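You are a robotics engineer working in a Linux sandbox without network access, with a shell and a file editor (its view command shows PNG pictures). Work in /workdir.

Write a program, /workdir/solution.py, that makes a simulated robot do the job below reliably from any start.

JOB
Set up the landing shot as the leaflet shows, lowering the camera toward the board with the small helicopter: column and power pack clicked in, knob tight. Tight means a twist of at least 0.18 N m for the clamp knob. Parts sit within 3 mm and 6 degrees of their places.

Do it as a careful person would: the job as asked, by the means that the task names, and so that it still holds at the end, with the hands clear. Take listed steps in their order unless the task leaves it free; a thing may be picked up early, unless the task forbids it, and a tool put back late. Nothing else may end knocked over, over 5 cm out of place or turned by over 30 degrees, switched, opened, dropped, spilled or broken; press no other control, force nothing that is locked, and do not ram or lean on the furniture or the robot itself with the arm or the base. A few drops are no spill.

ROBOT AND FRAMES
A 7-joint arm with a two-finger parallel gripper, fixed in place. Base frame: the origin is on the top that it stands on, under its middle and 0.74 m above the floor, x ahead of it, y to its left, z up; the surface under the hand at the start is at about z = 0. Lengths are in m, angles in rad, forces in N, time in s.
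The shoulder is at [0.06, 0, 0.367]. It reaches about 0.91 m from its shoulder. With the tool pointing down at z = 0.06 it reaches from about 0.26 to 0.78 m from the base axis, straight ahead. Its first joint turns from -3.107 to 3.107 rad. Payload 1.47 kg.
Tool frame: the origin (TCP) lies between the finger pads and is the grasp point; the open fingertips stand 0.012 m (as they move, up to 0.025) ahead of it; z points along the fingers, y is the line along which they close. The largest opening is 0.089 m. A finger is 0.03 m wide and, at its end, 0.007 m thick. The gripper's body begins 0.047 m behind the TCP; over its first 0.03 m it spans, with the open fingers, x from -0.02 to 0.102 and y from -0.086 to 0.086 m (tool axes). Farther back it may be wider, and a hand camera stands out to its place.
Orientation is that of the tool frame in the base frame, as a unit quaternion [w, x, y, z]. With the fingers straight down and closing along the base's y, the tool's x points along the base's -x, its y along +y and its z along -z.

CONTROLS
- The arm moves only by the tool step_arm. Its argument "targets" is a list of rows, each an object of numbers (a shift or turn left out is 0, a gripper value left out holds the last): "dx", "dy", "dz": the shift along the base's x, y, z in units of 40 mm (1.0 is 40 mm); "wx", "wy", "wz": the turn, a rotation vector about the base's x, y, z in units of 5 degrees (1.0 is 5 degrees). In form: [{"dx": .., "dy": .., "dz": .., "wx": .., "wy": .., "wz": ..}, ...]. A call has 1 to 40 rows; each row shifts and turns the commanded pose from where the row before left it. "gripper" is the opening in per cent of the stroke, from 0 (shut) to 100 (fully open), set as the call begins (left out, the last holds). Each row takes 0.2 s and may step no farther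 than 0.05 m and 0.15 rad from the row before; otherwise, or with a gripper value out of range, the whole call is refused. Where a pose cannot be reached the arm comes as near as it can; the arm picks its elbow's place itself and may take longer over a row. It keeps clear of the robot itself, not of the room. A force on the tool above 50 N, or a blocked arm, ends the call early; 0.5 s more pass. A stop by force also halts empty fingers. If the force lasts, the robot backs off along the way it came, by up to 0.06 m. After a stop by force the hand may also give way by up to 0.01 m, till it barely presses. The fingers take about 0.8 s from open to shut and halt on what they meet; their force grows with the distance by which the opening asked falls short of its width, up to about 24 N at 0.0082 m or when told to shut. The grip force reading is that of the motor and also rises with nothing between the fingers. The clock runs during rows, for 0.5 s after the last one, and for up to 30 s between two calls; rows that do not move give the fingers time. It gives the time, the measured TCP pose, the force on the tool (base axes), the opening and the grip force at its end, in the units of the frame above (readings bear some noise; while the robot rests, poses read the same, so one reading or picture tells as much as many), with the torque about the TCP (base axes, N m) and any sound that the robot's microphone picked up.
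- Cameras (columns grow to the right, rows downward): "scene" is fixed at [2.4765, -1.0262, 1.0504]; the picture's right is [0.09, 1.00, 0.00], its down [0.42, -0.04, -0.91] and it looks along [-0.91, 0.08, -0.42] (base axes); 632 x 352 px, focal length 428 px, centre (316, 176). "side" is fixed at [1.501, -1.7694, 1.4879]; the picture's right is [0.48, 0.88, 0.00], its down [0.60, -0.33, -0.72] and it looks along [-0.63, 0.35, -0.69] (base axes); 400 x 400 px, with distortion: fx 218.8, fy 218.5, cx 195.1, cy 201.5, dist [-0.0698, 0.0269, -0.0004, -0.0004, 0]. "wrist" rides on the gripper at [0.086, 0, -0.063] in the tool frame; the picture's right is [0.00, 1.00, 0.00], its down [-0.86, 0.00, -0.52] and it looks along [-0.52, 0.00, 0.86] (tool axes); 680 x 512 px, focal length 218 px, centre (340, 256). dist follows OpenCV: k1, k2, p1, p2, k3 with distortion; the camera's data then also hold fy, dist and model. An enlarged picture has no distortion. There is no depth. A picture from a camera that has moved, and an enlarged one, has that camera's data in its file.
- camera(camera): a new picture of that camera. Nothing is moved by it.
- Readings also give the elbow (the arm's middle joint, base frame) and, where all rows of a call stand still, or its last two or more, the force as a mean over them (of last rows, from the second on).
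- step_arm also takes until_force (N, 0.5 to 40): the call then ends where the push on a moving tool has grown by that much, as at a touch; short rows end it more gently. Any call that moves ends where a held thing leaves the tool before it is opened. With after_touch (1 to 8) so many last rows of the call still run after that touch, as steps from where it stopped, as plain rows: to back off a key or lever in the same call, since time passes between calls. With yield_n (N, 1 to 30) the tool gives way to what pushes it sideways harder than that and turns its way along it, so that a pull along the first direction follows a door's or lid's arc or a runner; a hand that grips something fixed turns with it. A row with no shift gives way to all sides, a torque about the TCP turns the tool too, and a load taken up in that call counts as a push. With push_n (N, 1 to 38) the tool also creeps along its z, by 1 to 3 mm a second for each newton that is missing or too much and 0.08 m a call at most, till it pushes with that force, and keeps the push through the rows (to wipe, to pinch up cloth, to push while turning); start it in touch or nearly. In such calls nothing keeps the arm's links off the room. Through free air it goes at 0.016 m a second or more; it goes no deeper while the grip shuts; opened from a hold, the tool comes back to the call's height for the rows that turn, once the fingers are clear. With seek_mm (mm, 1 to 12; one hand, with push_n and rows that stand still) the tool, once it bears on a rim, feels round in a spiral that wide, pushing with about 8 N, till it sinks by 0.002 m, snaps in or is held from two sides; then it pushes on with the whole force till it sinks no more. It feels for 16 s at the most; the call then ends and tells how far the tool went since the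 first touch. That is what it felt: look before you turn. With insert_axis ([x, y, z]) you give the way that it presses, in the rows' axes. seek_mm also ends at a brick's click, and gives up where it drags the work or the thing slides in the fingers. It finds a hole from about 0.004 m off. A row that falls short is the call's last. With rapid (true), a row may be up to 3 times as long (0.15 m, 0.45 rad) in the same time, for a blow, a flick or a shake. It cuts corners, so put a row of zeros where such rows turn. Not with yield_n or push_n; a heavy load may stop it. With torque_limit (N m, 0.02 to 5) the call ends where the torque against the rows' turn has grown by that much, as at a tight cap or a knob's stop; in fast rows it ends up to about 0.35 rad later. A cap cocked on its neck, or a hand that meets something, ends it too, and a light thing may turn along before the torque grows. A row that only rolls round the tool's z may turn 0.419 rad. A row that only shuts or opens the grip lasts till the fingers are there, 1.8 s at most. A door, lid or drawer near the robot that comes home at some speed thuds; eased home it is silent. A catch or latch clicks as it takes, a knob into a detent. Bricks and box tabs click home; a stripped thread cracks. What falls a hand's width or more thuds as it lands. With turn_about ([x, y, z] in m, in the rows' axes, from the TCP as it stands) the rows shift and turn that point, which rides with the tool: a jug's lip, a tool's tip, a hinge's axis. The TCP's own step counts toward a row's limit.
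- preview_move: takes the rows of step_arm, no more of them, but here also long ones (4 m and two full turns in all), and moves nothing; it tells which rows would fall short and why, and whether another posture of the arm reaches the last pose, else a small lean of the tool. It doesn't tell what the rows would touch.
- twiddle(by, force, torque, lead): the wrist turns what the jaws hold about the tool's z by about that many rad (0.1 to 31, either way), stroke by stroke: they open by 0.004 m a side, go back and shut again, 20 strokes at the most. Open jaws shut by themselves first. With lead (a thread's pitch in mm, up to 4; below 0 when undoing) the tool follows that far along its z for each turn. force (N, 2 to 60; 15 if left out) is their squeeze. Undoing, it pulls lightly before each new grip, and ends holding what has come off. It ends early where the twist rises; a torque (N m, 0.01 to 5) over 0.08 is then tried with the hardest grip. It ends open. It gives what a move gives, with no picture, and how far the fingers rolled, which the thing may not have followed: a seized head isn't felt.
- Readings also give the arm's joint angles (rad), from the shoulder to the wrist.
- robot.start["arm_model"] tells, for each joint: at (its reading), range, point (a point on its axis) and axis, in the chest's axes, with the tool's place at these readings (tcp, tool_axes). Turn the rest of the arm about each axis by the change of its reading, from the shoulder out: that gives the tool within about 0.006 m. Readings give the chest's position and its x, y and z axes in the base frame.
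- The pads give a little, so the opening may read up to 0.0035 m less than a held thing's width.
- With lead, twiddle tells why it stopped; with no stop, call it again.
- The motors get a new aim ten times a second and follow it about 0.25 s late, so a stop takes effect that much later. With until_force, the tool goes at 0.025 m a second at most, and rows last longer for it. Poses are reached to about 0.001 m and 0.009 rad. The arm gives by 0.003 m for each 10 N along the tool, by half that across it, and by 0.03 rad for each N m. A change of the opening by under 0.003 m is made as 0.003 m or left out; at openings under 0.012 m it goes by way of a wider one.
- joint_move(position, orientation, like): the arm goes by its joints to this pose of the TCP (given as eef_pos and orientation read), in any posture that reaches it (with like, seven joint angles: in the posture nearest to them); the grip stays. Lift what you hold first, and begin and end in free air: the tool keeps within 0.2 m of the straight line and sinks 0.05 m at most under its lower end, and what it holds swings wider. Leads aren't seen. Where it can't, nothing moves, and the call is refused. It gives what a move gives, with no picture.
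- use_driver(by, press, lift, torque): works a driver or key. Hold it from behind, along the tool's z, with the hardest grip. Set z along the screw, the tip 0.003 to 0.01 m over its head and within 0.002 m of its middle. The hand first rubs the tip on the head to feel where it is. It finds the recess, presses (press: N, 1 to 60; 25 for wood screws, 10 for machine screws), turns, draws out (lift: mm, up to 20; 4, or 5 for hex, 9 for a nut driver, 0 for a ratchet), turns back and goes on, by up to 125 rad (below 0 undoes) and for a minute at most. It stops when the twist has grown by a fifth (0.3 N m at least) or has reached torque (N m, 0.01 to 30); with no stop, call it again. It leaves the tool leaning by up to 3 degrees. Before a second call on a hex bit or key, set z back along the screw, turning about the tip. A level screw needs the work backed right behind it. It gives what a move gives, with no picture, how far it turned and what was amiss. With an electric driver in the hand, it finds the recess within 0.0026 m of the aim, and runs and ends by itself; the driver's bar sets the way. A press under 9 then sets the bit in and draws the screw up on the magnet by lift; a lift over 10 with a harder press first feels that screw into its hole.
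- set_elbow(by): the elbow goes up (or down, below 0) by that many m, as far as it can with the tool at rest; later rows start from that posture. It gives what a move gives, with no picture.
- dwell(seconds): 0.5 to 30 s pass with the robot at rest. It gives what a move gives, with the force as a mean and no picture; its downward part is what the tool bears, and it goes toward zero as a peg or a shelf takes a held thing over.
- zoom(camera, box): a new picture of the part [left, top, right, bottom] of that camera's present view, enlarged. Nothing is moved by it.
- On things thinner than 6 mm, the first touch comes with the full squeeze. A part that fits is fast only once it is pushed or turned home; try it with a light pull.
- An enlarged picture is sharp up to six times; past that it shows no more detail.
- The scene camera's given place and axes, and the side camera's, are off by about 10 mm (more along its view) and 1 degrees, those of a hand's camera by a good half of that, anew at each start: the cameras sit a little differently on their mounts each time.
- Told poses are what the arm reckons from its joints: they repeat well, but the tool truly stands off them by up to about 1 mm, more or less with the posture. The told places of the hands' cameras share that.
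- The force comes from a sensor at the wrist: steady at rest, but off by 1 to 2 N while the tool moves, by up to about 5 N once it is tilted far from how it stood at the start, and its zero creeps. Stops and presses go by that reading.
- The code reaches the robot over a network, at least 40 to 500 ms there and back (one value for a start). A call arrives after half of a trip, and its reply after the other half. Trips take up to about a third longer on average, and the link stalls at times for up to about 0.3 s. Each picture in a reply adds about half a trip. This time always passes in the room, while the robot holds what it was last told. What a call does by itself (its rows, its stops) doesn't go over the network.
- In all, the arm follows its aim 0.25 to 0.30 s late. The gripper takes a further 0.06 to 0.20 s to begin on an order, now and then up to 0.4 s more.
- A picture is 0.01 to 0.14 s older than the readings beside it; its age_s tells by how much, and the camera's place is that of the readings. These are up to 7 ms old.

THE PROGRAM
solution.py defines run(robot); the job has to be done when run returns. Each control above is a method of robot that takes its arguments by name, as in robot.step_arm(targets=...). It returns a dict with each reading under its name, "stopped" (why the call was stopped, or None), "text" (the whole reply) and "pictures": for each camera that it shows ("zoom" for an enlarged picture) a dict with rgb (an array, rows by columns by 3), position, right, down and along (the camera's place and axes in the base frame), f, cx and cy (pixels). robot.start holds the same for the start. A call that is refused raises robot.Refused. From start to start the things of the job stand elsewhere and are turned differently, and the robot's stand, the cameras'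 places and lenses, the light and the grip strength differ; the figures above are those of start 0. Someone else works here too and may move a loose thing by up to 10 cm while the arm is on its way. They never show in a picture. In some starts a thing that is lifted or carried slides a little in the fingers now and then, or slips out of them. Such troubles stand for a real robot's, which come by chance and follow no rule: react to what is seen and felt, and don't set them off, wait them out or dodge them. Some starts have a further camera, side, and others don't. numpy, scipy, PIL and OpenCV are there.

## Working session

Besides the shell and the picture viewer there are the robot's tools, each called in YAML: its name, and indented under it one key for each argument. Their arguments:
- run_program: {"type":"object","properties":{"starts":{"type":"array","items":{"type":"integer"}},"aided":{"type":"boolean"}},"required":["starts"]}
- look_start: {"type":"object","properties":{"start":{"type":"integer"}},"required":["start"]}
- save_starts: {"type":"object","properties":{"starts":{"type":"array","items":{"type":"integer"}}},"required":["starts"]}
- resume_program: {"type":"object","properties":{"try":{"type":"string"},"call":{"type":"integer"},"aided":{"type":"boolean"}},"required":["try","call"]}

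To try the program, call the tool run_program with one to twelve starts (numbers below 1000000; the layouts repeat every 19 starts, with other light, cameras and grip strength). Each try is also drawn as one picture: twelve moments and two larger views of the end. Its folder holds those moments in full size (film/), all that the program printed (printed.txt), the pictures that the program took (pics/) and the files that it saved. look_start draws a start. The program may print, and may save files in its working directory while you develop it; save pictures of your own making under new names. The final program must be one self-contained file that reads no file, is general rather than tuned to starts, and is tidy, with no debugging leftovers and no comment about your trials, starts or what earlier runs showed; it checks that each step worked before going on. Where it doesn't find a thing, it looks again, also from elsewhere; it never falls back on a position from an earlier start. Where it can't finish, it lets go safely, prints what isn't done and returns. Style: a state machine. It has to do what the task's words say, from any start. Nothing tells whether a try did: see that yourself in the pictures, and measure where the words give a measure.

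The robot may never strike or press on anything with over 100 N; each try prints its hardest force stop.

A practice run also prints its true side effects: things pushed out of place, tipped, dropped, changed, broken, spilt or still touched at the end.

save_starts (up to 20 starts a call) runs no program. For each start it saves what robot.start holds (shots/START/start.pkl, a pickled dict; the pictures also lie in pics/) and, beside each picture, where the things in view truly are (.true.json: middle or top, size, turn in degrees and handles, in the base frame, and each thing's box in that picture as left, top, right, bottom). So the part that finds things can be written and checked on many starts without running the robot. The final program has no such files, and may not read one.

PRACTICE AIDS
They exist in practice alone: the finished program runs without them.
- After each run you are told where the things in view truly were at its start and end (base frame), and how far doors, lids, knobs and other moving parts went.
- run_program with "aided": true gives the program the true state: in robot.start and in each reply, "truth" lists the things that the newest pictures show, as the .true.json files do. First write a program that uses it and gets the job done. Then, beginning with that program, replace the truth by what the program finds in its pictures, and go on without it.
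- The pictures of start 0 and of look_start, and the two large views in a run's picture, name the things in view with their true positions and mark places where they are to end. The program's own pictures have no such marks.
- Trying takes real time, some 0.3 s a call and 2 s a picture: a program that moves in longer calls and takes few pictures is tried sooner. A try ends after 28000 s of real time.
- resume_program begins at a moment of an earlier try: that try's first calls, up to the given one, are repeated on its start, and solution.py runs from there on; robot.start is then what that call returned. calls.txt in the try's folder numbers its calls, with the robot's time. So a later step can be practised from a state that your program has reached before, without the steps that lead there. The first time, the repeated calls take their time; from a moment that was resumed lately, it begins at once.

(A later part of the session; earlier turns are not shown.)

View /workdir/runs/072_start263/film.png

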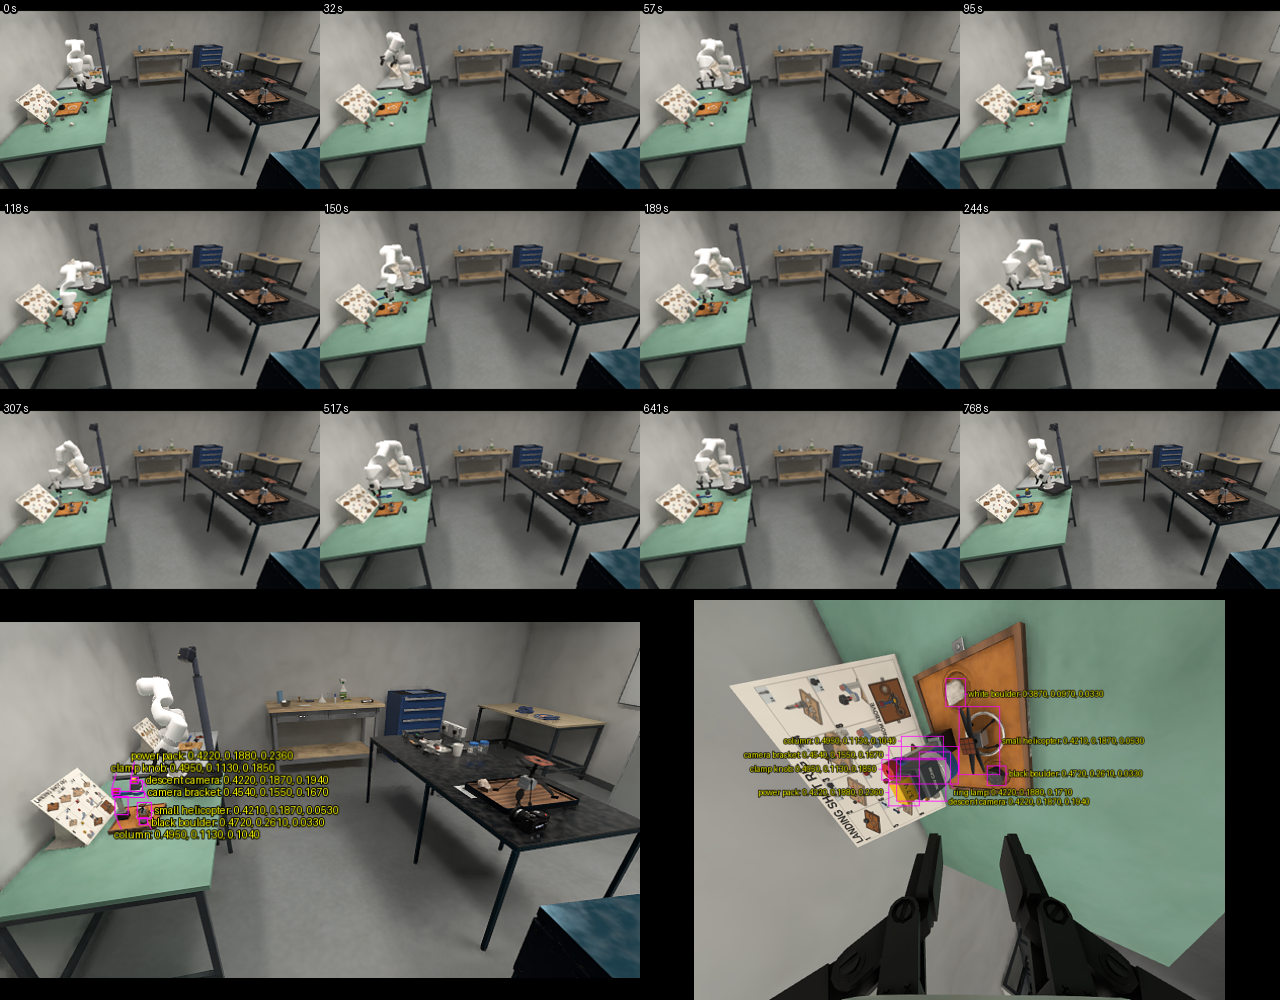

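View /workdir/runs/072_start270/film.png

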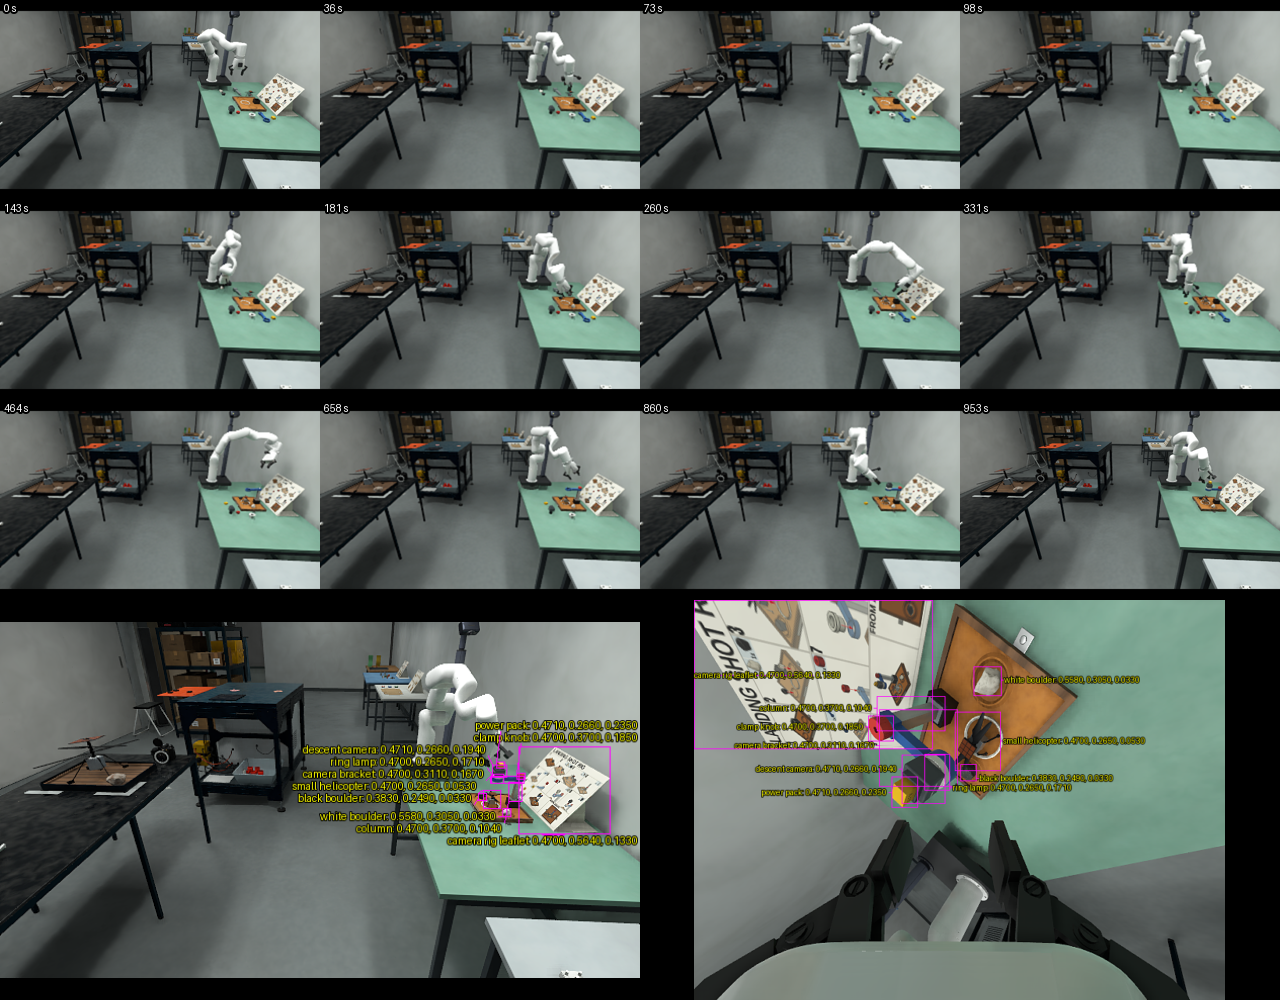

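```bash
cd /workdir && cmp solution.py runs/072_start270/solution.py && echo same-as-tested; sed -n 1,25p solution.py; grep -n -i "trial\|start [0-9]\|debug\|TODO\|truth\|open(" solution.py; python -m pyflakes solution.py 2>&1 | head
```

```text
same-as-tested
"""Build the landing shot rig with the hand camera and the wrist force sensor.

The board calibrates the camera. Each part is found by fitting its model to the pictures, picked
with a grasp that is clear both where it lies and where it goes (or turned on the table first),
measured in the hand, seated by feel and checked. The states are the methods of Job.
"""
import collections
import copy
import functools
import itertools

import cv2
import numpy as np
from scipy.optimize import least_squares
from scipy.spatial import ConvexHull
from scipy.spatial.transform import Rotation as Rot

UP = np.array([0., 0., 1.])


class Trouble(Exception):
    """A step did not go as planned."""


class Refusal(Trouble):
python3.13: No module named pyflakes
```

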